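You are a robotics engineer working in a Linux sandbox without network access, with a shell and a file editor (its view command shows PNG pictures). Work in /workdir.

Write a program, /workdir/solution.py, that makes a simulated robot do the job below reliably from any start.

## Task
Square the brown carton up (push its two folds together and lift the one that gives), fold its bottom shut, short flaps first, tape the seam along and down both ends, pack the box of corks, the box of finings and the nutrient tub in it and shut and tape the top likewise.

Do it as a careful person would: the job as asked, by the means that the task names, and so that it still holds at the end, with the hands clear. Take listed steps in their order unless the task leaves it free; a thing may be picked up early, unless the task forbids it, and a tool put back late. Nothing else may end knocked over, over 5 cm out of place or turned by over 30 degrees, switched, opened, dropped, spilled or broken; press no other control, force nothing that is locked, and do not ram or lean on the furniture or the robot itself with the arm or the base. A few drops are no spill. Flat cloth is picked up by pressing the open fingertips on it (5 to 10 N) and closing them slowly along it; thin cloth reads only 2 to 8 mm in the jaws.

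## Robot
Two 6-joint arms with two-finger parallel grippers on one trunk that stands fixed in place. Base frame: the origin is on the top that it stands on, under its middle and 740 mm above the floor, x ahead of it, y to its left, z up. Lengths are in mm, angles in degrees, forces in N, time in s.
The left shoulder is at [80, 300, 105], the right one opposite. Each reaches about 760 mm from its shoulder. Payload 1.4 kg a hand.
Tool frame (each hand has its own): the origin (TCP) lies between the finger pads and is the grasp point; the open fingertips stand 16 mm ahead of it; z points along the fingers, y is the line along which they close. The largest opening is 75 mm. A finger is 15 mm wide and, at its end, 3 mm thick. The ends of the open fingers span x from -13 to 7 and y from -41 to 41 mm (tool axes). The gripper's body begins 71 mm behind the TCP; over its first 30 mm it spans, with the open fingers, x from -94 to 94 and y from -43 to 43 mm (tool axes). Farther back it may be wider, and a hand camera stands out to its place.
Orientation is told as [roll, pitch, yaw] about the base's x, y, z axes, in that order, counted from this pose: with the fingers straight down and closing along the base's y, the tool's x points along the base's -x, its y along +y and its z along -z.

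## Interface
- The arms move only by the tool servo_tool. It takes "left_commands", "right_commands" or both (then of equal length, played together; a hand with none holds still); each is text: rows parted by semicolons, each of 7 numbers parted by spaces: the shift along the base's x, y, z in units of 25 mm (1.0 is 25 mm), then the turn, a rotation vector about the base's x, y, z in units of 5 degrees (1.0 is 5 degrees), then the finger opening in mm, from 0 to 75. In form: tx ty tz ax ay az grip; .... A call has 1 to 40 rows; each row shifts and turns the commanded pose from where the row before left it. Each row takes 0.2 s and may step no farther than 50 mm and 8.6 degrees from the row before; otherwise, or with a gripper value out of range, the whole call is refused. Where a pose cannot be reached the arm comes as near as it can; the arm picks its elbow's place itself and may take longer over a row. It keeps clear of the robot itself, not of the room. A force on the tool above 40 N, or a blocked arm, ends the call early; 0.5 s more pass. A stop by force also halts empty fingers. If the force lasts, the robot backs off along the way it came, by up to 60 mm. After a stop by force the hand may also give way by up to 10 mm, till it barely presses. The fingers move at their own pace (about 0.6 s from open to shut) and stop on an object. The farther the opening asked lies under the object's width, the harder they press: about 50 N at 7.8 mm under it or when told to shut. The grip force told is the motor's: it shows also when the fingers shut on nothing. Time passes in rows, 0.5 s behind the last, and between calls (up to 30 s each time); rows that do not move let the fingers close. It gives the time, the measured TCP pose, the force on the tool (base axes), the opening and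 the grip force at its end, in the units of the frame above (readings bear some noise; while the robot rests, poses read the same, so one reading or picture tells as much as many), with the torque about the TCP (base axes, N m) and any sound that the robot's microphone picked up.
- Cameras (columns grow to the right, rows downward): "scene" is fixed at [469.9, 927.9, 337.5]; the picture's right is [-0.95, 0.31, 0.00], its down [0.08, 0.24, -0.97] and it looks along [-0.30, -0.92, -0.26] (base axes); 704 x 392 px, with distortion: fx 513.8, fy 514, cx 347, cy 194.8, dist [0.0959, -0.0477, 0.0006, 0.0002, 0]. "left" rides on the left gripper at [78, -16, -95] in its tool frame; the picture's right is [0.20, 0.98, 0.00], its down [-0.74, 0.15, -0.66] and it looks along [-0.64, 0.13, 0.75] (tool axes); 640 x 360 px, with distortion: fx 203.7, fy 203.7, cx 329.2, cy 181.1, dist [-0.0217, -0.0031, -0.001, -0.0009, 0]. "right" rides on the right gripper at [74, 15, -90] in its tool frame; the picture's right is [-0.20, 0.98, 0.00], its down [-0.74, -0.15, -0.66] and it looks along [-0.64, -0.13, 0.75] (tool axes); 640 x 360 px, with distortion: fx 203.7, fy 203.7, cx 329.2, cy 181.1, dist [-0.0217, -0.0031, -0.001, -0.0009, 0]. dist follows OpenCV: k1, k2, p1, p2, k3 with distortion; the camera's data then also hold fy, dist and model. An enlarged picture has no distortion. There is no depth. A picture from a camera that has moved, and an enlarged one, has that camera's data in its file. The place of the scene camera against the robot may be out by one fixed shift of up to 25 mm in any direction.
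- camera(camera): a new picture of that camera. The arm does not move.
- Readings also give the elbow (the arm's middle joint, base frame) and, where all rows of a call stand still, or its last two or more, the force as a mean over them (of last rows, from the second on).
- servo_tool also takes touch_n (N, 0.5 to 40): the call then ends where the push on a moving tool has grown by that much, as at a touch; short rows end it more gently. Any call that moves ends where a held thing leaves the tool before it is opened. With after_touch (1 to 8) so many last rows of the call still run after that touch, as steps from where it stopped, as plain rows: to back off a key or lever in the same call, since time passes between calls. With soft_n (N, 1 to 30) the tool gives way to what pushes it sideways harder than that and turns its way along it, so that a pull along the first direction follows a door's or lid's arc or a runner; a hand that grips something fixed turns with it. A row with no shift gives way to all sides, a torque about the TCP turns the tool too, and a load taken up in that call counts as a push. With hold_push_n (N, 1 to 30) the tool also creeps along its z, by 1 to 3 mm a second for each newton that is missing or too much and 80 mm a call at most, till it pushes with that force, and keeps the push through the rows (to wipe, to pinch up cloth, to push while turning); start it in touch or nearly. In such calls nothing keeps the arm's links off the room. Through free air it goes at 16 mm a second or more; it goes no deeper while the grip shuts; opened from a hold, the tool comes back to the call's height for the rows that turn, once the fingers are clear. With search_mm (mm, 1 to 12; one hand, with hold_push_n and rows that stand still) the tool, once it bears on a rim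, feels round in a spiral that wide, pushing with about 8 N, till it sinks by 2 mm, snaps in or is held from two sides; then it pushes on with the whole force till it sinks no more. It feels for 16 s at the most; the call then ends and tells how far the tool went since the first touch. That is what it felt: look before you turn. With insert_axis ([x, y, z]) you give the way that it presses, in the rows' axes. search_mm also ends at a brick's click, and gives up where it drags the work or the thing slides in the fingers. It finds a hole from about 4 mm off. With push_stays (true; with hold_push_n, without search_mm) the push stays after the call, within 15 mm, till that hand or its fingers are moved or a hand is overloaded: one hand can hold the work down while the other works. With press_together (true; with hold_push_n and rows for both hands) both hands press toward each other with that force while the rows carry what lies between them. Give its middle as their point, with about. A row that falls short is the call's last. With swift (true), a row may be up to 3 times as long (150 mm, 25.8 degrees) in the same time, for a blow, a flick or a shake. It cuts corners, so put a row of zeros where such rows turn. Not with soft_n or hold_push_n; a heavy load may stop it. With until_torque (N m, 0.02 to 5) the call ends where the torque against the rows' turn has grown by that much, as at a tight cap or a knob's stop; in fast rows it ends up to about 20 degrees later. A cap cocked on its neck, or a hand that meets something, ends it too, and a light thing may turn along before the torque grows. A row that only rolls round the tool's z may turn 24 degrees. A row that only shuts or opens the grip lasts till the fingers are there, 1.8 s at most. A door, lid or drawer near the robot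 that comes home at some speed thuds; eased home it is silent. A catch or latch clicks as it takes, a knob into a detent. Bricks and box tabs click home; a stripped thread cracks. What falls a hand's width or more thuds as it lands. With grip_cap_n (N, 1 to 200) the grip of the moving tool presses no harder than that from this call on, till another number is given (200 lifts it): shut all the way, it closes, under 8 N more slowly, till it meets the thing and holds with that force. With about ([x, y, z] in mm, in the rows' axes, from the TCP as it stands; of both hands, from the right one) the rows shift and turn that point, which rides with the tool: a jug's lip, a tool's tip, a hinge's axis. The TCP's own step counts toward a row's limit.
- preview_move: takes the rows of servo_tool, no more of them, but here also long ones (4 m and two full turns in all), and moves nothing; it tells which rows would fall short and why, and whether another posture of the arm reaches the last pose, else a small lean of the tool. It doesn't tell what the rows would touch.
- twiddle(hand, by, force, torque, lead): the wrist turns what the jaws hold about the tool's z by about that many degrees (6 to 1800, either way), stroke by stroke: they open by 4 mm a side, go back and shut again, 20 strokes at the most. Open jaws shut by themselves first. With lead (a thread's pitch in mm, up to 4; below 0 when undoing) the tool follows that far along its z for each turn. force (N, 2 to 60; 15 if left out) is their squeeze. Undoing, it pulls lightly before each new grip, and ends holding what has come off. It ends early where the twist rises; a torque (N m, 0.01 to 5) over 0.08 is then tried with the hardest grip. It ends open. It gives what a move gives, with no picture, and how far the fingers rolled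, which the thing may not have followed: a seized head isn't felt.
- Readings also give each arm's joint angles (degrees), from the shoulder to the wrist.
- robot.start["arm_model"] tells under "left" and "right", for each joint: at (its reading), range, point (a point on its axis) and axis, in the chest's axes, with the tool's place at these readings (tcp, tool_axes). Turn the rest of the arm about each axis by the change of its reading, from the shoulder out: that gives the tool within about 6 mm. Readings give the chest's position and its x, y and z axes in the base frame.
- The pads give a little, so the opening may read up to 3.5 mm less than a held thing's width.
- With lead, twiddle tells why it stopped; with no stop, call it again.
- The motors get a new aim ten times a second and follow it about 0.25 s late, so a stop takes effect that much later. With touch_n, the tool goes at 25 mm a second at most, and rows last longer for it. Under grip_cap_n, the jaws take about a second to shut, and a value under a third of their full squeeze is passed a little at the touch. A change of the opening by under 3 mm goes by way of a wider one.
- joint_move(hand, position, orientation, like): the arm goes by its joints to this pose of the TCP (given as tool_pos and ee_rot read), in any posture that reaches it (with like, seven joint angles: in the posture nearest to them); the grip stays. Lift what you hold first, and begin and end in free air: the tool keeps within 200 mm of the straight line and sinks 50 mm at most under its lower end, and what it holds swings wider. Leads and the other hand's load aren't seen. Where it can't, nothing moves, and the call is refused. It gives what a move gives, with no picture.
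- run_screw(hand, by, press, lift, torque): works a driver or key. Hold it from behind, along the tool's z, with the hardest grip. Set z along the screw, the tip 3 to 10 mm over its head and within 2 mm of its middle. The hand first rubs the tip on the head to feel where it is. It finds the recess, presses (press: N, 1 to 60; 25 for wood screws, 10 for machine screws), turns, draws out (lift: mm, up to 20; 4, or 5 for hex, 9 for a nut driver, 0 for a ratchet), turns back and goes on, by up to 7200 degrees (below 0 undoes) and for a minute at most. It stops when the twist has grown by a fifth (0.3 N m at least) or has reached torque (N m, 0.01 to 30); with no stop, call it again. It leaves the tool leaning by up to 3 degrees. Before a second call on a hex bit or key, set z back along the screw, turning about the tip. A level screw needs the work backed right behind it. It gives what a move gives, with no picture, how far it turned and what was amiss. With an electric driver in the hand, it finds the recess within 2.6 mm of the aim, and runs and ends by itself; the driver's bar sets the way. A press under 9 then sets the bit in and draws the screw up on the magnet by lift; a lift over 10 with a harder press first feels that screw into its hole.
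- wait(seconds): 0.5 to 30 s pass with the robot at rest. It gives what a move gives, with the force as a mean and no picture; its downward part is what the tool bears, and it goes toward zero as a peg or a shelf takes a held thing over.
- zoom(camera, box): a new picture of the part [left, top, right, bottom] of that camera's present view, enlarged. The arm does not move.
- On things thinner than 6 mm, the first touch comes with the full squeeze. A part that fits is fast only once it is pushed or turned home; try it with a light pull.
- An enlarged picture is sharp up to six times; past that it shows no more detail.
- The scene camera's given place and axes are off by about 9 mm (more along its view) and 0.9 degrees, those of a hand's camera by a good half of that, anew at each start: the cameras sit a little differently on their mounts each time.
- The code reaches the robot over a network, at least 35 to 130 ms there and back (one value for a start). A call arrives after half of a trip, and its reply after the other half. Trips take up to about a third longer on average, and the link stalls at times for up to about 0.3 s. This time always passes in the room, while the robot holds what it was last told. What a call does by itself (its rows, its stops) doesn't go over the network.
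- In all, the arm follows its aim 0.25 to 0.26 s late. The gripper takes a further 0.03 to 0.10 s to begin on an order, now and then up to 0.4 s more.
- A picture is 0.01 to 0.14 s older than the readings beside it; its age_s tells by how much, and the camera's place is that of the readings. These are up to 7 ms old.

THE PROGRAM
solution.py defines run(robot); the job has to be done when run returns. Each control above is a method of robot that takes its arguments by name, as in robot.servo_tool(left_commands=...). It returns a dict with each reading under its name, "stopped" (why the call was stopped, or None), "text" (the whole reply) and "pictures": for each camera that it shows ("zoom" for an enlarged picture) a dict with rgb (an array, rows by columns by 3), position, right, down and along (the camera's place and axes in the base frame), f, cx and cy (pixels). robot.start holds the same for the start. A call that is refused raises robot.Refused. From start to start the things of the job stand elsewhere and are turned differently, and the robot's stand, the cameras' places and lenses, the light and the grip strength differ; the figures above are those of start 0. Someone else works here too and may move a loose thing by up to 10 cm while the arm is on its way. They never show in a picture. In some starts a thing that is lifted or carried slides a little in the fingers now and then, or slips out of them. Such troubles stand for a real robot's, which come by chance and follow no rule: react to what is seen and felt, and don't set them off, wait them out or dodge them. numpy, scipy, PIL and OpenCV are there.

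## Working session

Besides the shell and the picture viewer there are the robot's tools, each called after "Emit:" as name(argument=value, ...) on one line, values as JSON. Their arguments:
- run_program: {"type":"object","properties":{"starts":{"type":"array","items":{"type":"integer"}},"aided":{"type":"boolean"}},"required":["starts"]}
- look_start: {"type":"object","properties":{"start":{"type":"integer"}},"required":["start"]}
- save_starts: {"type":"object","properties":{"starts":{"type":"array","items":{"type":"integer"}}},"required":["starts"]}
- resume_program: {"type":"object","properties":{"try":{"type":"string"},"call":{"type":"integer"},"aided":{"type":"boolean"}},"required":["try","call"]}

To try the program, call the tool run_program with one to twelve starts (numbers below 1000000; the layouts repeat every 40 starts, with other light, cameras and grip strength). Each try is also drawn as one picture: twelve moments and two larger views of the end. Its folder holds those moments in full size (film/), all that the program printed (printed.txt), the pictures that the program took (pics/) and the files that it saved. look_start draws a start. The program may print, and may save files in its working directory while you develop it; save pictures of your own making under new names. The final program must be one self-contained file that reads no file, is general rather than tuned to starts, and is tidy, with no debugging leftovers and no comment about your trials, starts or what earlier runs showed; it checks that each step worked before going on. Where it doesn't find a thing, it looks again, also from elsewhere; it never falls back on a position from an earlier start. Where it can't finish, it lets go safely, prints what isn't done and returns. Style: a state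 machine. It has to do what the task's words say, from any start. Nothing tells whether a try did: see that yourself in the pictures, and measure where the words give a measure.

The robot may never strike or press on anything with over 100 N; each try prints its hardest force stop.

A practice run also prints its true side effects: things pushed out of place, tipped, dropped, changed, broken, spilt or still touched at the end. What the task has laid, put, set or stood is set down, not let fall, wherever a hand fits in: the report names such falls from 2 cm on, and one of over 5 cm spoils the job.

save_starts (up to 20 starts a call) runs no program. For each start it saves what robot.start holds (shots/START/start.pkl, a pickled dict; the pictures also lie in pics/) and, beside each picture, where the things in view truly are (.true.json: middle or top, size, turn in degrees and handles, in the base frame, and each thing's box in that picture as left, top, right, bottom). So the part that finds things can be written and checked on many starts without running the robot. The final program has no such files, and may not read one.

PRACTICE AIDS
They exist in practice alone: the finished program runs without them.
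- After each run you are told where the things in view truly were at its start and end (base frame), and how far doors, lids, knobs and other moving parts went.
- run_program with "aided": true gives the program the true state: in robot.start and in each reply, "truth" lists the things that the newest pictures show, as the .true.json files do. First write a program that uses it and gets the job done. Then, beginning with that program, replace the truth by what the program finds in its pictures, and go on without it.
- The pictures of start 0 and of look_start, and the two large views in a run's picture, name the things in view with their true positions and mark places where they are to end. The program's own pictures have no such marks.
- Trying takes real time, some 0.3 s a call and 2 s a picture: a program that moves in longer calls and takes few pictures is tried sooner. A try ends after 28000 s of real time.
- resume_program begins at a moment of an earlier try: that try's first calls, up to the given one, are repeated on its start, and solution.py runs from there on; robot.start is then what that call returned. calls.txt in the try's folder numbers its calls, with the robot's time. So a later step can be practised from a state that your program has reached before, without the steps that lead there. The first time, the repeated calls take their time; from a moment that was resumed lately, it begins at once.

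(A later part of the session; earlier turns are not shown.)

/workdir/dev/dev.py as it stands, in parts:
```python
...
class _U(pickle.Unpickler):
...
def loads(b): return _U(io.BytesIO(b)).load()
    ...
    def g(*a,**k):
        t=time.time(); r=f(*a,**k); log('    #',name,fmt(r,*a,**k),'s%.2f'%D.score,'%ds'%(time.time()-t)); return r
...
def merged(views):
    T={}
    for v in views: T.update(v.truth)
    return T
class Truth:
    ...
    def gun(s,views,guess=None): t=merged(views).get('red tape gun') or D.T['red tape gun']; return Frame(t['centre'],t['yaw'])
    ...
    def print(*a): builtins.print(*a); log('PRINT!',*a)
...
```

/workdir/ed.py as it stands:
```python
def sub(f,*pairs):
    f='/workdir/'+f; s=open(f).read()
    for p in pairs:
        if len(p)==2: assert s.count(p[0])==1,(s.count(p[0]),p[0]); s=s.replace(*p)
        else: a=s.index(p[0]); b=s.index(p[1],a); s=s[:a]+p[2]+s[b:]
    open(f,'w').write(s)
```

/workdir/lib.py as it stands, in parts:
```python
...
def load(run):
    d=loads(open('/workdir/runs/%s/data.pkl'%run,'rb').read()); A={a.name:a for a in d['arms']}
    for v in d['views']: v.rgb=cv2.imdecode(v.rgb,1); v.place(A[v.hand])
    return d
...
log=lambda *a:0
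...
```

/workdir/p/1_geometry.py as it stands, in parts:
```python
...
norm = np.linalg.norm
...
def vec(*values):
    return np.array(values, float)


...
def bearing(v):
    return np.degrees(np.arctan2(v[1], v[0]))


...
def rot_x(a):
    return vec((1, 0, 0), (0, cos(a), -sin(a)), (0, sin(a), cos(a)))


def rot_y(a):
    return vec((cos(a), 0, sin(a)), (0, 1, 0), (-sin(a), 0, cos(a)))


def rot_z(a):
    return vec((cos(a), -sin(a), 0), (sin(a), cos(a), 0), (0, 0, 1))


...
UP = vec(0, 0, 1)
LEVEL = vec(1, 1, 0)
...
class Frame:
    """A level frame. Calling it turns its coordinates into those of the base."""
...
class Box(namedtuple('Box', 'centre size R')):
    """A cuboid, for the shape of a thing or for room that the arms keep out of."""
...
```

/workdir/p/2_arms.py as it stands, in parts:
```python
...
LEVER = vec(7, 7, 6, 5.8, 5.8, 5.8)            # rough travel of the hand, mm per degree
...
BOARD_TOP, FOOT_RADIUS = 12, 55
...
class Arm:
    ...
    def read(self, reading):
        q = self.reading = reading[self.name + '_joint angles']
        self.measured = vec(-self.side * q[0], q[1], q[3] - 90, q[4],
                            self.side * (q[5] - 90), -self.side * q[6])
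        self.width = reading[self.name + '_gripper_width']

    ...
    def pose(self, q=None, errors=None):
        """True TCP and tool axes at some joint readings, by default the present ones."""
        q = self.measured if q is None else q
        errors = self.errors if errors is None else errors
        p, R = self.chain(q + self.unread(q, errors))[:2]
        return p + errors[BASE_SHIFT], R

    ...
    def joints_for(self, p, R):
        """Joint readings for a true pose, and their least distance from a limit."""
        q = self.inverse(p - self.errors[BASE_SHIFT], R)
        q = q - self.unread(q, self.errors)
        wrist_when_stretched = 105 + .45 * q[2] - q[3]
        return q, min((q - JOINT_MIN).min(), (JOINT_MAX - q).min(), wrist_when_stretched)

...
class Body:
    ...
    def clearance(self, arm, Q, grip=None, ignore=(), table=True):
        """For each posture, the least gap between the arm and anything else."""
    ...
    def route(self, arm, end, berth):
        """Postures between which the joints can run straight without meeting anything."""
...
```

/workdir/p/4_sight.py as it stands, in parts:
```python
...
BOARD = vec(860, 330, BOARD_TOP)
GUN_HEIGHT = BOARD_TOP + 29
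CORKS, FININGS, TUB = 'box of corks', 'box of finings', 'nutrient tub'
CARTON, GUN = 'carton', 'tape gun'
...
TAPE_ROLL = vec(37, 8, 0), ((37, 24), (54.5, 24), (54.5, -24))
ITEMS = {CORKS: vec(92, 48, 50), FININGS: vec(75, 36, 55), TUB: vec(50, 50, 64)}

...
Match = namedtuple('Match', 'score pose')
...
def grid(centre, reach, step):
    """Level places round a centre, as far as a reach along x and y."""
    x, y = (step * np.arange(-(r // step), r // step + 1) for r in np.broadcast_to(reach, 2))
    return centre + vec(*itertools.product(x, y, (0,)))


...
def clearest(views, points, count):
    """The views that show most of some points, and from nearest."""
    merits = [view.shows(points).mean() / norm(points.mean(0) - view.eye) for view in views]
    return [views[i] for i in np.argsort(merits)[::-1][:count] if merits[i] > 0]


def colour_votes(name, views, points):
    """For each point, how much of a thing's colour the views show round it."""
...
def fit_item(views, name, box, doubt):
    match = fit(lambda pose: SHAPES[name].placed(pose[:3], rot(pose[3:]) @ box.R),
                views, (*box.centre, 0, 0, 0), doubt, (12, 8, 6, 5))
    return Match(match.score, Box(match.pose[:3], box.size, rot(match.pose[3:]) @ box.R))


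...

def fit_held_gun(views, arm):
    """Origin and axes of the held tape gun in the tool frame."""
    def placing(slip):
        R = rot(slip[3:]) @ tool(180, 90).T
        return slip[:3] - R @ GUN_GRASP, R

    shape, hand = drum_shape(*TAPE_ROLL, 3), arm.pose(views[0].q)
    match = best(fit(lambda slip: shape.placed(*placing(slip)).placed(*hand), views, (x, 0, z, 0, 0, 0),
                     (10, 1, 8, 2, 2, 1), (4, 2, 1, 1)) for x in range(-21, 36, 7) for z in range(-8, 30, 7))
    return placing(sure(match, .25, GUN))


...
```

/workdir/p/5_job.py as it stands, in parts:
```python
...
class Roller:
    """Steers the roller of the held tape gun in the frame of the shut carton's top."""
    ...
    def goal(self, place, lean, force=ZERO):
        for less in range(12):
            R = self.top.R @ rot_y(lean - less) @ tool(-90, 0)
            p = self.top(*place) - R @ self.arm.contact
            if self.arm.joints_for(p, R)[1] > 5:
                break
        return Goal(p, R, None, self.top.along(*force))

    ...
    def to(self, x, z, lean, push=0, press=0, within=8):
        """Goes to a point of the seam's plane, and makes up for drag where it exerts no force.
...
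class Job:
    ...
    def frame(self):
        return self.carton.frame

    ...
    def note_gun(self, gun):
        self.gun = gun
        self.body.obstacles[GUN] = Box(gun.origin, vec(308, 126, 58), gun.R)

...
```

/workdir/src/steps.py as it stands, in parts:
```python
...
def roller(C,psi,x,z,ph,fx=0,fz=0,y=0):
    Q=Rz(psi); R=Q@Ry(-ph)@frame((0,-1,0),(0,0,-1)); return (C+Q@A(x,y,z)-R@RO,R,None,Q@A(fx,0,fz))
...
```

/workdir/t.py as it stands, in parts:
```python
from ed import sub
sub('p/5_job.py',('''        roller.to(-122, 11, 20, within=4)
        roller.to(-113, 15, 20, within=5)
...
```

View /workdir/pics/a.png

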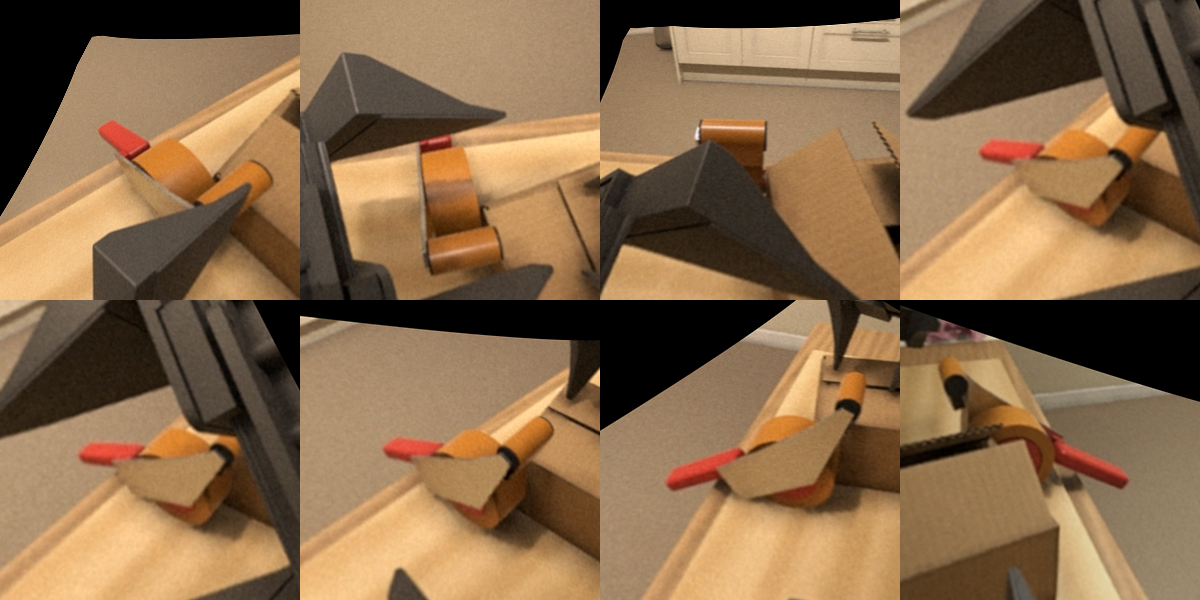

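```bash
cd /workdir && cat > t7.py <<'E'
exec(open('lib.py').read())
d=loads(open('runs/072_start4020/data.pkl','rb').read())
ks=[n for n in sorted(d['states']) if loads(d['states'][n])[1]=='take_gun']; print(ks)
for k in (ks[4],558):
    job=loads(d['states'][k])[0]; L,R=job.left,job.right; b=job.body
    L.contact=vec(185,30,-10); roller=Roller(b,Frame(job.frame(0,0,3),job.frame.yaw)); g=roller.goal(vec(-150,0,40),12)
    st=b.route(L,L.joints_for(g.p,g.R)[0],22); print([s.round() for s in st])
    path=[q for a,c in zip(st,st[1:]) for q in np.linspace(a,c,int(norm((c-a)*LEVER)/45)+2)[:-1]]+[st[-1]]
    for i,q in list(enumerate(path))[::2]:
        p,Rr=L.pose(q); print(i,'tcp',p.round(),'roll',(p+Rr@(80,-23,-7)).round(),'tilt',int(np.degrees(np.arccos(-Rr[2,2]))),'gap',int(b.clearance(L,q)[0]))
E
OMP_NUM_THREADS=1 python3 t7.py
```

```text
[307, 308, 311, 314, 315, 316, 549, 550, 553, 556, 557, 558, 564]
[array([ 34.,  41., -20.,  70.,   1.,  28.]), array([-22., -25.,  13.,  28., -18.,   4.]), array([-52., -35.,  15.,  21., -23., -13.])]
0 tcp [378. 548.  32.] roll [301. 517.  39.] tilt 0 gap -35
2 tcp [419. 504.  69.] roll [340. 479.  62.] tilt 9 gap -10
4 tcp [450. 452. 109.] roll [371. 434.  88.] tilt 19 gap 37
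6 tcp [470. 395. 151.] roll [394. 383. 117.] tilt 29 gap 109
8 tcp [476. 335. 193.] roll [406. 329. 148.] tilt 38 gap 144
10 tcp [468. 274. 237.] roll [406. 273. 180.] tilt 48 gap 116
12 tcp [446. 217. 279.] roll [393. 219. 214.] tilt 58 gap 86
14 tcp [411. 167. 321.] roll [368. 169. 249.] tilt 67 gap 48
16 tcp [364. 126. 360.] roll [331. 126. 283.] tilt 76 gap 27
18 tcp [312.  74. 380.] roll [278.  72. 304.] tilt 81 gap 24
20 tcp [250.  36. 400.] roll [214.  33. 325.] tilt 85 gap 45
22 tcp [182.  15. 419.] roll [143.  12. 346.] tilt 90 gap 76
[array([ 35.,  29., -25.,  79.,   1.,  29.]), array([ -5., -36.,   4.,  49., -24.,  -6.]), array([-42., -38.,  20.,  24., -26.,  -4.]), array([-49., -40.,  36.,   6., -30., -13.])]
0 tcp [367. 547. 132.] roll [290. 517. 128.] tilt 8 gap 62
2 tcp [391. 504. 171.] roll [315. 475. 154.] tilt 16 gap 87
4 tcp [405. 456. 211.] roll [332. 430. 181.] tilt 26 gap 102
6 tcp [409. 405. 250.] roll [340. 382. 209.] tilt 35 gap 113
8 tcp [402. 354. 288.] roll [339. 333. 237.] tilt 44 gap 127
10 tcp [383. 305. 323.] roll [327. 286. 265.] tilt 53 gap 108
12 tcp [354. 261. 356.] roll [304. 241. 293.] tilt 62 gap 75
14 tcp [315. 222. 386.] roll [270. 201. 318.] tilt 71 gap 47
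16 tcp [289. 182. 397.] roll [248. 165. 327.] tilt 77 gap 32
18 tcp [276. 135. 394.] roll [236. 125. 321.] tilt 80 gap 36
20 tcp [252.  90. 389.] roll [215.  86. 315.] tilt 82 gap 27
22 tcp [217.  49. 385.] roll [183.  51. 308.] tilt 85 gap 33
24 tcp [203.  29. 366.] roll [166.  29. 290.] tilt 87 gap 37
26 tcp [185.  13. 345.] roll [145.  13. 272.] tilt 89 gap 26
```

```bash
cd /workdir && sed -n '/^class Shape/,/^def box_shape/p;/^def drum_shape/,/^class Carton/p;/^def sweep/,/^def colour_votes/p' p/4_sight.py | grep -v '^$'; sed -n '/^def tool/,/^class Box/p' p/1_geometry.py | grep -v '^$'
```

```text
class Shape(namedtuple('Shape', 'points tangents solids')):
    """Points along a thing's edges, the edges' directions there, and boxes that may hide them."""
    def __add__(self, other):
        return Shape(np.r_[self.points, other.points], np.r_[self.tangents, other.tangents],
                     self.solids + other.solids)
    def placed(self, origin, R):
        return Shape(origin + self.points @ R.T, self.tangents @ R.T,
                     [solid.placed(origin, R) for solid in self.solids])
    def seen_in(self, views):
        """Pairs of a view and the numbers of the points that it shows."""
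        for view in views:
            seen = np.flatnonzero(view.shows(self.points))
            for solid in self.solids:
                seen = seen[~solid.hides(self.points[seen], view.eye)]
            if len(seen) > 9:
                yield view, seen
def box_shape(box, spacing, axes=(0, 1, 2)):
def drum_shape(centre, circles, spacing=10):
    """An upright cylinder with circles of (radius, height) on it."""
    angles = np.arange(0, 360, spacing)
    out = np.c_[cos(angles), sin(angles), 0 * angles]
    radii, heights = vec(*circles).T
    core = vec(1.35 * radii.max(), 1.35 * radii.max(), 2 * heights.max())
    return Shape(np.vstack([centre + radius * out + height * UP for radius, height in circles]),
                 np.tile(np.cross(UP, out), (len(circles), 1)),
                 [Box(centre, core, rot_z(angle)) for angle in (0, 30, 60)])
class Carton(namedtuple('Carton', 'frame opening flaps')):
def sweep(shape, views, shifts, step):
    """A rough score for each of many shifts of a shape, which lie a step apart."""
    middle, total = shape.placed(shifts.mean(0), np.eye(3)), np.zeros(len(shifts))
    for view in views:
        seen = np.flatnonzero(~np.any([solid.hides(middle.points, view.eye) for solid in middle.solids], 0))
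        seen = np.random.default_rng(0).permutation(seen)[:max(40, 400 // len(views))]
        blur = round(.4 * step * view.focal[0] / norm(middle.points.mean(0) - view.eye))
        pixels, normals = trace(view, shifts[:, None] + shape.points[seen], shape.tangents[seen])
        total += agreement(view.soft_edges(blur), pixels, normals).sum(1) / (len(seen) + 1)
    return total
def grid(centre, reach, step):
    """Level places round a centre, as far as a reach along x and y."""
    x, y = (step * np.arange(-(r // step), r // step + 1) for r in np.broadcast_to(reach, 2))
    return centre + vec(*itertools.product(x, y, (0,)))
def fit(shape_at, views, pose, doubt, reaches=(24, 12, 6, 6)):
    """Shifts the numbers of a pose till the shape's edges lie on those of the pictures."""
    first = pose = vec(*pose)
    doubt, across = vec(*doubt), np.linspace(-1, 1, 17)
    for reach in reaches:
        shape = shape_at(pose)
        nudged = np.array([shape_at(pose + nudge).points for nudge in np.eye(len(pose)) * .1])
        strengths, slopes = [np.zeros((0, len(across)))], [np.zeros((0, len(pose)))]
        for view, seen in shape.seen_in(views):
            pixels, normals = trace(view, shape.points[seen], shape.tangents[seen])
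            span = max(3, reach * view.scale(shape.points[seen]))
            beside = pixels[:, None] + span * across[:, None] * normals[:, None]
            strengths.append(agreement(view.soft_edges(int(span / 8)), beside, normals[:, None]))
            slopes.append(((view.project(nudged[:, seen]) - pixels) * normals).sum(-1).T / (.1 * span))
        strength, slope = np.maximum(np.vstack(strengths), 0)**2, np.vstack(slopes)
        change = np.zeros(len(pose))
        for width in np.geomspace(.5, .2, 12):
            pull = strength * np.exp(-.5 * ((across - (slope @ change)[:, None]) / width)**2)
            pull = pull / (pull.sum(1, keepdims=True) + .15) / width**2 / 20
            change = np.linalg.solve(slope.T * pull.sum(1) @ slope + np.diag(doubt**-2),
                                     slope.T @ (pull @ across) - (pose - first) / doubt**2)
        pose = pose + change
    return Match(agreements(shape_at(pose), views).mean(), pose)
def best(matches):
    return max(matches, key=lambda match: match.score, default=Match(0, None))
def sure(match, least, name):
    if match.score < least:
        raise Trouble(f'the {name} is not to be seen')
    return match.pose
def fit_level(shape, views, frame, reach):
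    """Fits the (x, y, yaw) of a shape that only slides and turns."""
    return fit(lambda pose: shape.placed(vec(*pose[:2], frame.origin[2]), rot_z(pose[2])), views,
               (*frame.origin[:2], frame.yaw), (.8 * reach, .8 * reach, 5), (reach, .55 * reach, 6, 5))
def search(shape, views, places, step, yaws, count):
    """The best (x, y, yaw) of a level shape: a few unlike ones of many are fitted closely."""
    scores = np.ravel([sweep(shape.placed(ZERO, rot_z(yaw)), views, places, step) for yaw in yaws])
    poses, matches = vec(*[(x, y, yaw) for yaw in yaws for x, y, _ in places]), []
    for _ in range(count):
        start = poses[scores.argmax()]
        scores[norm((poses - start) * (1, 1, 3), axis=1) < 40] = -np.inf
        matches.append(fit_level(shape, views, Frame((*start[:2], places[0, 2]), start[2]), 1.6 * step))
    return best(matches)
def clearest(views, points, count):
    """The views that show most of some points, and from nearest."""
    merits = [view.shows(points).mean() / norm(points.mean(0) - view.eye) for view in views]
    return [views[i] for i in np.argsort(merits)[::-1][:count] if merits[i] > 0]
def colour_votes(name, views, points):
def tool(heading, pitch, roll=0):
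    """Tool axes with the fingers along a heading, pitched down and rolled about themselves."""
    return rot_z(heading) @ rot_y(pitch) @ rot_x(roll) @ TOOL_AHEAD
def tip(p, R, grip=None, force=ZERO):
    """The goal that puts the fingertips at p."""
    return Goal(p - R @ FINGERTIP, R, grip, force)
class Frame:
    """A level frame. Calling it turns its coordinates into those of the base."""
    def __init__(self, origin, yaw):
        self.origin, self.yaw, self.R = vec(*origin), yaw, rot_z(yaw)
    def __call__(self, x, y, z):
        return self.origin + self.R @ vec(x, y, z)
    def along(self, x, y, z):
        return self.R @ vec(x, y, z)
    def local(self, points):
        return (points - self.origin) @ self.R
    def toward(self, other, share):
        return Frame(self.origin + (other.origin - self.origin) * share,
                     self.yaw + wrap(other.yaw - self.yaw) * share)
    def near(self, other, distance, angle):
        return (norm((other.origin - self.origin)[:2]) < distance
                and abs(wrap(other.yaw - self.yaw)) < angle)
class Box(namedtuple('Box', 'centre size R')):
```

```bash
cd /workdir && python3 - <<'E'
from ed import sub
sub('p/4_sight.py',("""def fit_held_gun(views, arm):
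""",'''def find_fallen_gun(views):
    """The tape gun anywhere and on any side: the reddest spot is on its handle or on its hub."""
    points = np.vstack([grid(vec(330, 280, z), (290, 420), 10) for z in range(10, 80, 15)])
    spot = points[colour_votes(GUN, views, points).argmax()]
    near, matches = clearest(views, grid(spot, 120, 40), 16), []
    handle = np.linspace((-145, -17, 0), (-45, -17, 0), 9)
    red = np.r_[handle, grid(TAPE_ROLL[0] + 24 * UP, 18, 18)]
    for roll in (0, 90, 180, 270):
        axes = vec(*[rot_z(yaw) @ rot_y(pitch) @ rot_x(roll) for yaw in range(0, 360, 6) for pitch in range(-40, 9, 8)])
        turned = red @ axes.transpose(0, 2, 1)
        votes = colour_votes(GUN, near, spot + turned[:, None] - turned[:, :, None]).sum(2)
        for k in np.argsort(-votes.max(1))[:5]:
            box = Box(spot - turned[k, votes[k].argmax()], GUN_SIZE, axes[k])
            for _ in range(3):
                score, box = fit_item(near, GUN, box, (15, 15, 15, 8, 8, 8))
            matches.append(Match(score, box))
    return sure(best(matches), .22, GUN)


def fit_held_gun(views, arm):
'''),("GUN_HEIGHT = BOARD_TOP + 29\n","GUN_SIZE, GUN_HEIGHT = vec(308, 126, 58), BOARD_TOP + 29\n"))
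sub('p/5_job.py',("Box(gun.origin, vec(308, 126, 58), gun.R)","Box(gun.origin, GUN_SIZE, gun.R)"))
E
cat > t8.py <<'E'
exec(open('lib.py').read())
def best(ms):
    ms=list(ms); print('   ',[int(100*max(m.score for m in ms[i:i+5])) for i in range(0,len(ms),5)],end=' '); return max(ms,key=lambda m:m.score)
sure=lambda m,l,n:m.pose
def test(V):
    t=time.time(); T=merged(V)['red tape gun']; b=find_fallen_gun(V)
    print(len(V),b.centre.round(),'yaw',int(bearing(b.R[:,0])),'z',(b.R[:,2]*100).round(),'| true',T['centre'],T['yaw'],'%ds'%(time.time()-t))
d=load('072_start4020'); st=[int(l.split()[1]) for l in open('runs/072_start4020/log.txt') if l.startswith('==') and l.split()[2] in('seek_gun','recover')]
for a,b in zip(st,st[1:]): test([v for v in d['views'] if a<v.n<=b and v.hand=='left'][-18:])
d=load('072_start4015'); test([v for v in d['views'] if v.state=='seek_gun']); test([v for v in d['views'] if v.state=='survey'][:17])
E
OMP_NUM_THREADS=1 python3 t8.py
```

```text
    [22, 5, 13, 9] 14 [563. 173. -20.] yaw 106 z [ 42. -42.  80.] | true [467.0, 178.0, 53.0] -177.0 2s
    [11, 7, 10, 8] 18 [570. 188. -12.] yaw 133 z [ 42. -38.  82.] | true [467.0, 178.0, 53.0] -177.0 3s
    [10, 4, 12, 5] 18 [522. 193.  54.] yaw 167 z [-59.  23. -77.] | true [481.0, 177.0, 53.0] 171.0 3s
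    [11, 9, 20, 31] 18 [484. 179.  48.] yaw 171 z [-15. -99.   0.] | true [481.0, 177.0, 53.0] 171.0 3s
    [8, 6, 18, 27] 18 [502. 176.  45.] yaw 170 z [-19. -98.  -2.] | true [481.0, 177.0, 53.0] 171.0 3s
    [13, 13, 13, 8] 18 [307.  22.  88.] yaw 98 z [ 12. -68.  72.] | true [501.0, 170.0, 45.0] 159.0 3s
    [16, 9, 15, 24] 3 [403. 337.  42.] yaw 177 z [  -2. -100.    8.] | true [417.0, 321.0, 41.0] 179.0 0s
    [62, 17, 39, 29] 17 [334. 473.  44.] yaw -174 z [  0.   0. 100.] | true [334.0, 474.0, 41.0] -176.0 2s
```

```bash
cd /workdir && python3 - <<'E'
from ed import sub
sub('p/4_sight.py',("def find_fallen_gun(views):","def fit_held_gun(views, arm):",'''def spot_gun(views):
    """Some point of the tape gun's red handle or hub, wherever on the table it may have got to."""
    points = np.vstack([grid(vec(330, 300, z), (290, 400), 10) for z in range(10, 80, 15)])
    return points[colour_votes(GUN, views, points).argmax()]


def find_fallen_gun(views):
    """The tape gun on its plate or standing on its roll, as a box."""
    hubs, matches = grid(spot_gun(views) * LEVEL, 180, 10), []
    for height, roll, pitch in GUN_RESTS:
        options = []
        for yaw in range(0, 360, 6):
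            R = rot_z(yaw) @ rot_y(pitch) @ rot_x(roll)
            places = hubs + height * UP - R @ TAPE_ROLL[0]
            red = colour_votes(GUN, views, places[:, None] + np.linspace((-140, -17, 0), (-50, -17, 0), 5) @ R.T)
            options += [(red[k].mean(), Box(places[k], GUN_SIZE, R)) for k in np.argsort(red.mean(1))[-6:]]
        options = [box for _, box in sorted(options, key=lambda option: option[0])[-30:]]
        matches += [fit_item(views, GUN, box, (12, 12, 6, 6, 6, 6)) for box in options]
    return sure(best(matches), .25, GUN)


'''),("ITEMS = {CORKS","GUN_RESTS = (GUN_HEIGHT, 0, 0), (66, -90, -18), (66, -90, -32), (70, 90, -8)     # hub's height, roll, pitch\nITEMS = {CORKS"))
E
grep -c "def fit_held_gun" p/4_sight.py
cat > t8.py <<'E'
exec(open('lib.py').read())
def best(ms):
    ms=list(ms); print('   ',[int(100*max(m.score for m in ms[i:i+30])) for i in range(0,len(ms),30)],end=' '); return max(ms,key=lambda m:m.score)
sure=lambda m,l,n:m.pose
def test(V):
    t=time.time(); T=merged(V)['red tape gun']; s=spot_gun(V); V=clearest(V,grid(s,120,40),10); b=find_fallen_gun(V)
    print(s,len(V),b.centre.round(),'yaw',int(bearing(b.R[:,0])),'z',(b.R[:,2]*100).round(),'| true',T['centre'],T['yaw'],'%ds'%(time.time()-t))
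d=load('072_start4020'); st=[int(l.split()[1]) for l in open('runs/072_start4020/log.txt') if l.startswith('==') and l.split()[2] in('seek_gun','recover')]
for a,b in zip(st,st[1:]): test([v for v in d['views'] if a<v.n<=b and v.hand=='left'][-18:])
d=load('072_start4015'); test([v for v in d['views'] if v.state=='seek_gun']); test([v for v in d['views'] if v.state=='survey'][:17])
E
OMP_NUM_THREADS=1 python3 t8.py
```

```text
1
    [12, 15, 40, 14] [570. 190.  10.] 10 [469. 180.  49.] yaw -175 z [ 10. -99.   3.] | true [467.0, 178.0, 53.0] -177.0 13s
    [9, 16, 38, 10] [570. 190.  10.] 10 [469. 180.  50.] yaw -175 z [   8. -100.    1.] | true [467.0, 178.0, 53.0] -177.0 16s
    [2, 11, 32, 1] [580. 170.  10.] 10 [484. 179.  48.] yaw 170 z [-15. -99.   1.] | true [481.0, 177.0, 53.0] 171.0 15s
    [6, 16, 32, 16] [560. 170.  25.] 10 [483. 180.  49.] yaw 170 z [-16. -99.  -0.] | true [481.0, 177.0, 53.0] 171.0 14s
    [5, 15, 31, 17] [580. 160.  10.] 10 [484. 180.  50.] yaw 171 z [-15. -99.  -0.] | true [481.0, 177.0, 53.0] 171.0 13s
    [9, 14, 16, 13] [330.   0.  70.] 10 [442. 130.  54.] yaw -168 z [ 20. -98.   1.] | true [501.0, 170.0, 45.0] 159.0 13s
    [68, 11, 14, 29] [370. 330.  70.] 3 [417. 321.  41.] yaw -179 z [  2.  -2. 100.] | true [417.0, 321.0, 41.0] 179.0 4s
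    [62, 29, 27, 41] [320. 460.  55.] 9 [334. 473.  44.] yaw -174 z [  0.   0. 100.] | true [334.0, 474.0, 41.0] -176.0 11s
```

```bash
cd /workdir; ls; wc -l p/*; grep -n "def \|^class " p/5_job* | head -120
```

```text
__pycache__
blk.pkl
build.py
cal.json
cal1.py
cal2.py
cal3.py
dev
dry.py
ed.py
ends.py
ev1.py
ev2.py
info.pkl
inside.pkl
kin.py
last.sh
lg.py
lib.py
m11.pkl
m2.pkl
m3.pkl
mk.sh
mont.py
moves.py
ortho.py
own1.py
own2.py
p
pics
runs
shots
snd.py
solution.py
src
start0
stays.py
stays2.py
t.py
t1.py
t2.py
t3.py
t4.py
t5.py
t6.py
t7.py
t8.py
tips.py
tl.sh
tr.py
x11.pkl
x2.pkl
x3.pkl
   136 p/1_geometry.py
   453 p/2_arms.py
   205 p/3_cameras.py
   433 p/4_sight.py
   925 p/5_job.py
  2152 total
57:class Roller:
60:    def __init__(self, body, top):
64:    def goal(self, place, lean, force=ZERO):
72:    def where(self):
75:    def to(self, x, z, lean, push=0, press=0, within=8):
93:    def ease(self, x, z, lean, press=0):
98:    def find_wall(self, expected, touch):
103:class Job:
106:    def __init__(self, robot):
118:    def run(self):
126:    def enter(self, state):
134:    def tick_off(self, step):
137:    def finish(self):
146:    def frame(self):
149:    def note_item(self, name, box):
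152:    def note_gun(self, gun):
156:    def note_carton(self, carton, destination=None):
161:    def inspect(self, target, arms, eyes=EYES):
171:    def roam(self, arm):
183:    def seek(self, find, arm, views):
189:    def locate_carton(self, arms, eyes=EYES):
196:    def locate_gun(self):
200:    def is_inside(self, point):
203:    def locate_item(self, name):
205:        def look_inside():
226:    def confirm(self, in_place, name):
233:    def approach_carton(self, left, right):
238:    def expect_arrival(self, arms, within, what):
242:    def survey(self):
260:    def free_hand(self, arm):
283:    def recover(self):
292:    def seek_gun(self):
298:    def seek_all(self):
307:    def best_grasp(self, name, box, packing=False):
332:    def reach_for(self, arm, name, goal, heights):
353:    def pick(self, name, packing=False):
373:    def parking_goal(self, name, held):
408:    def set_aside(self):
419:    def push_clear(self, name, way):
430:    def is_parked(self, name):
435:    def make_room(self):
453:    def measure_gun(self):
458:    def fetch_gun(self):
470:    def lay_gun(self):
484:    def shift_gun(self):
492:    def check_carton(self):
519:    def drag(self):
527:        def place(share, side):
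530:        def hands(share, height=0, press=0, pull=0, extra=(ZERO, ZERO)):
547:    def square_up(self):
552:        def pusher(angle, force=0, gap=0, rise=0):
557:        def hands(angle, force):
574:    def pinch_flap(self, goal):
581:    def stand_up(self):
606:    def slide_carton(self):
621:    def fold_bottom_shorts(self):
625:        def hands(x, z, pitch):
639:    def on_far_flap(self, angle, force, gap=0, radius=55):
646:    def fold_top_shorts(self):
650:        def on_near_flap(angle, force, gap=0):
665:    def bend_far_flap(self):
678:    def on_long_flap(self, arm, x, angle, force=None, gap=0, radius=64):
691:    def fold_longs(self):
696:    def fold_bottom_longs(self):
699:        def hands(angle, force=None, gap=0):
713:    def fold_top_longs(self):
731:    def over_seam(self, height, force=0):
735:    def hold_shut(self):
747:    def hold_again(self):
753:    def check_shut(self):
763:    def take_gun(self):
771:    def tape_near_end(self):
793:    def tape_seam(self):
814:    def tape_far_end(self):
834:    def return_gun(self):
843:    def check_tape(self):
861:    def check_gun(self):
870:    def turn_over(self):
876:        def hands(frame, roll, force=7, gap=0, rise=0, heading=0, pitch=0):
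895:    def pack(self):
924:def run(robot):
```

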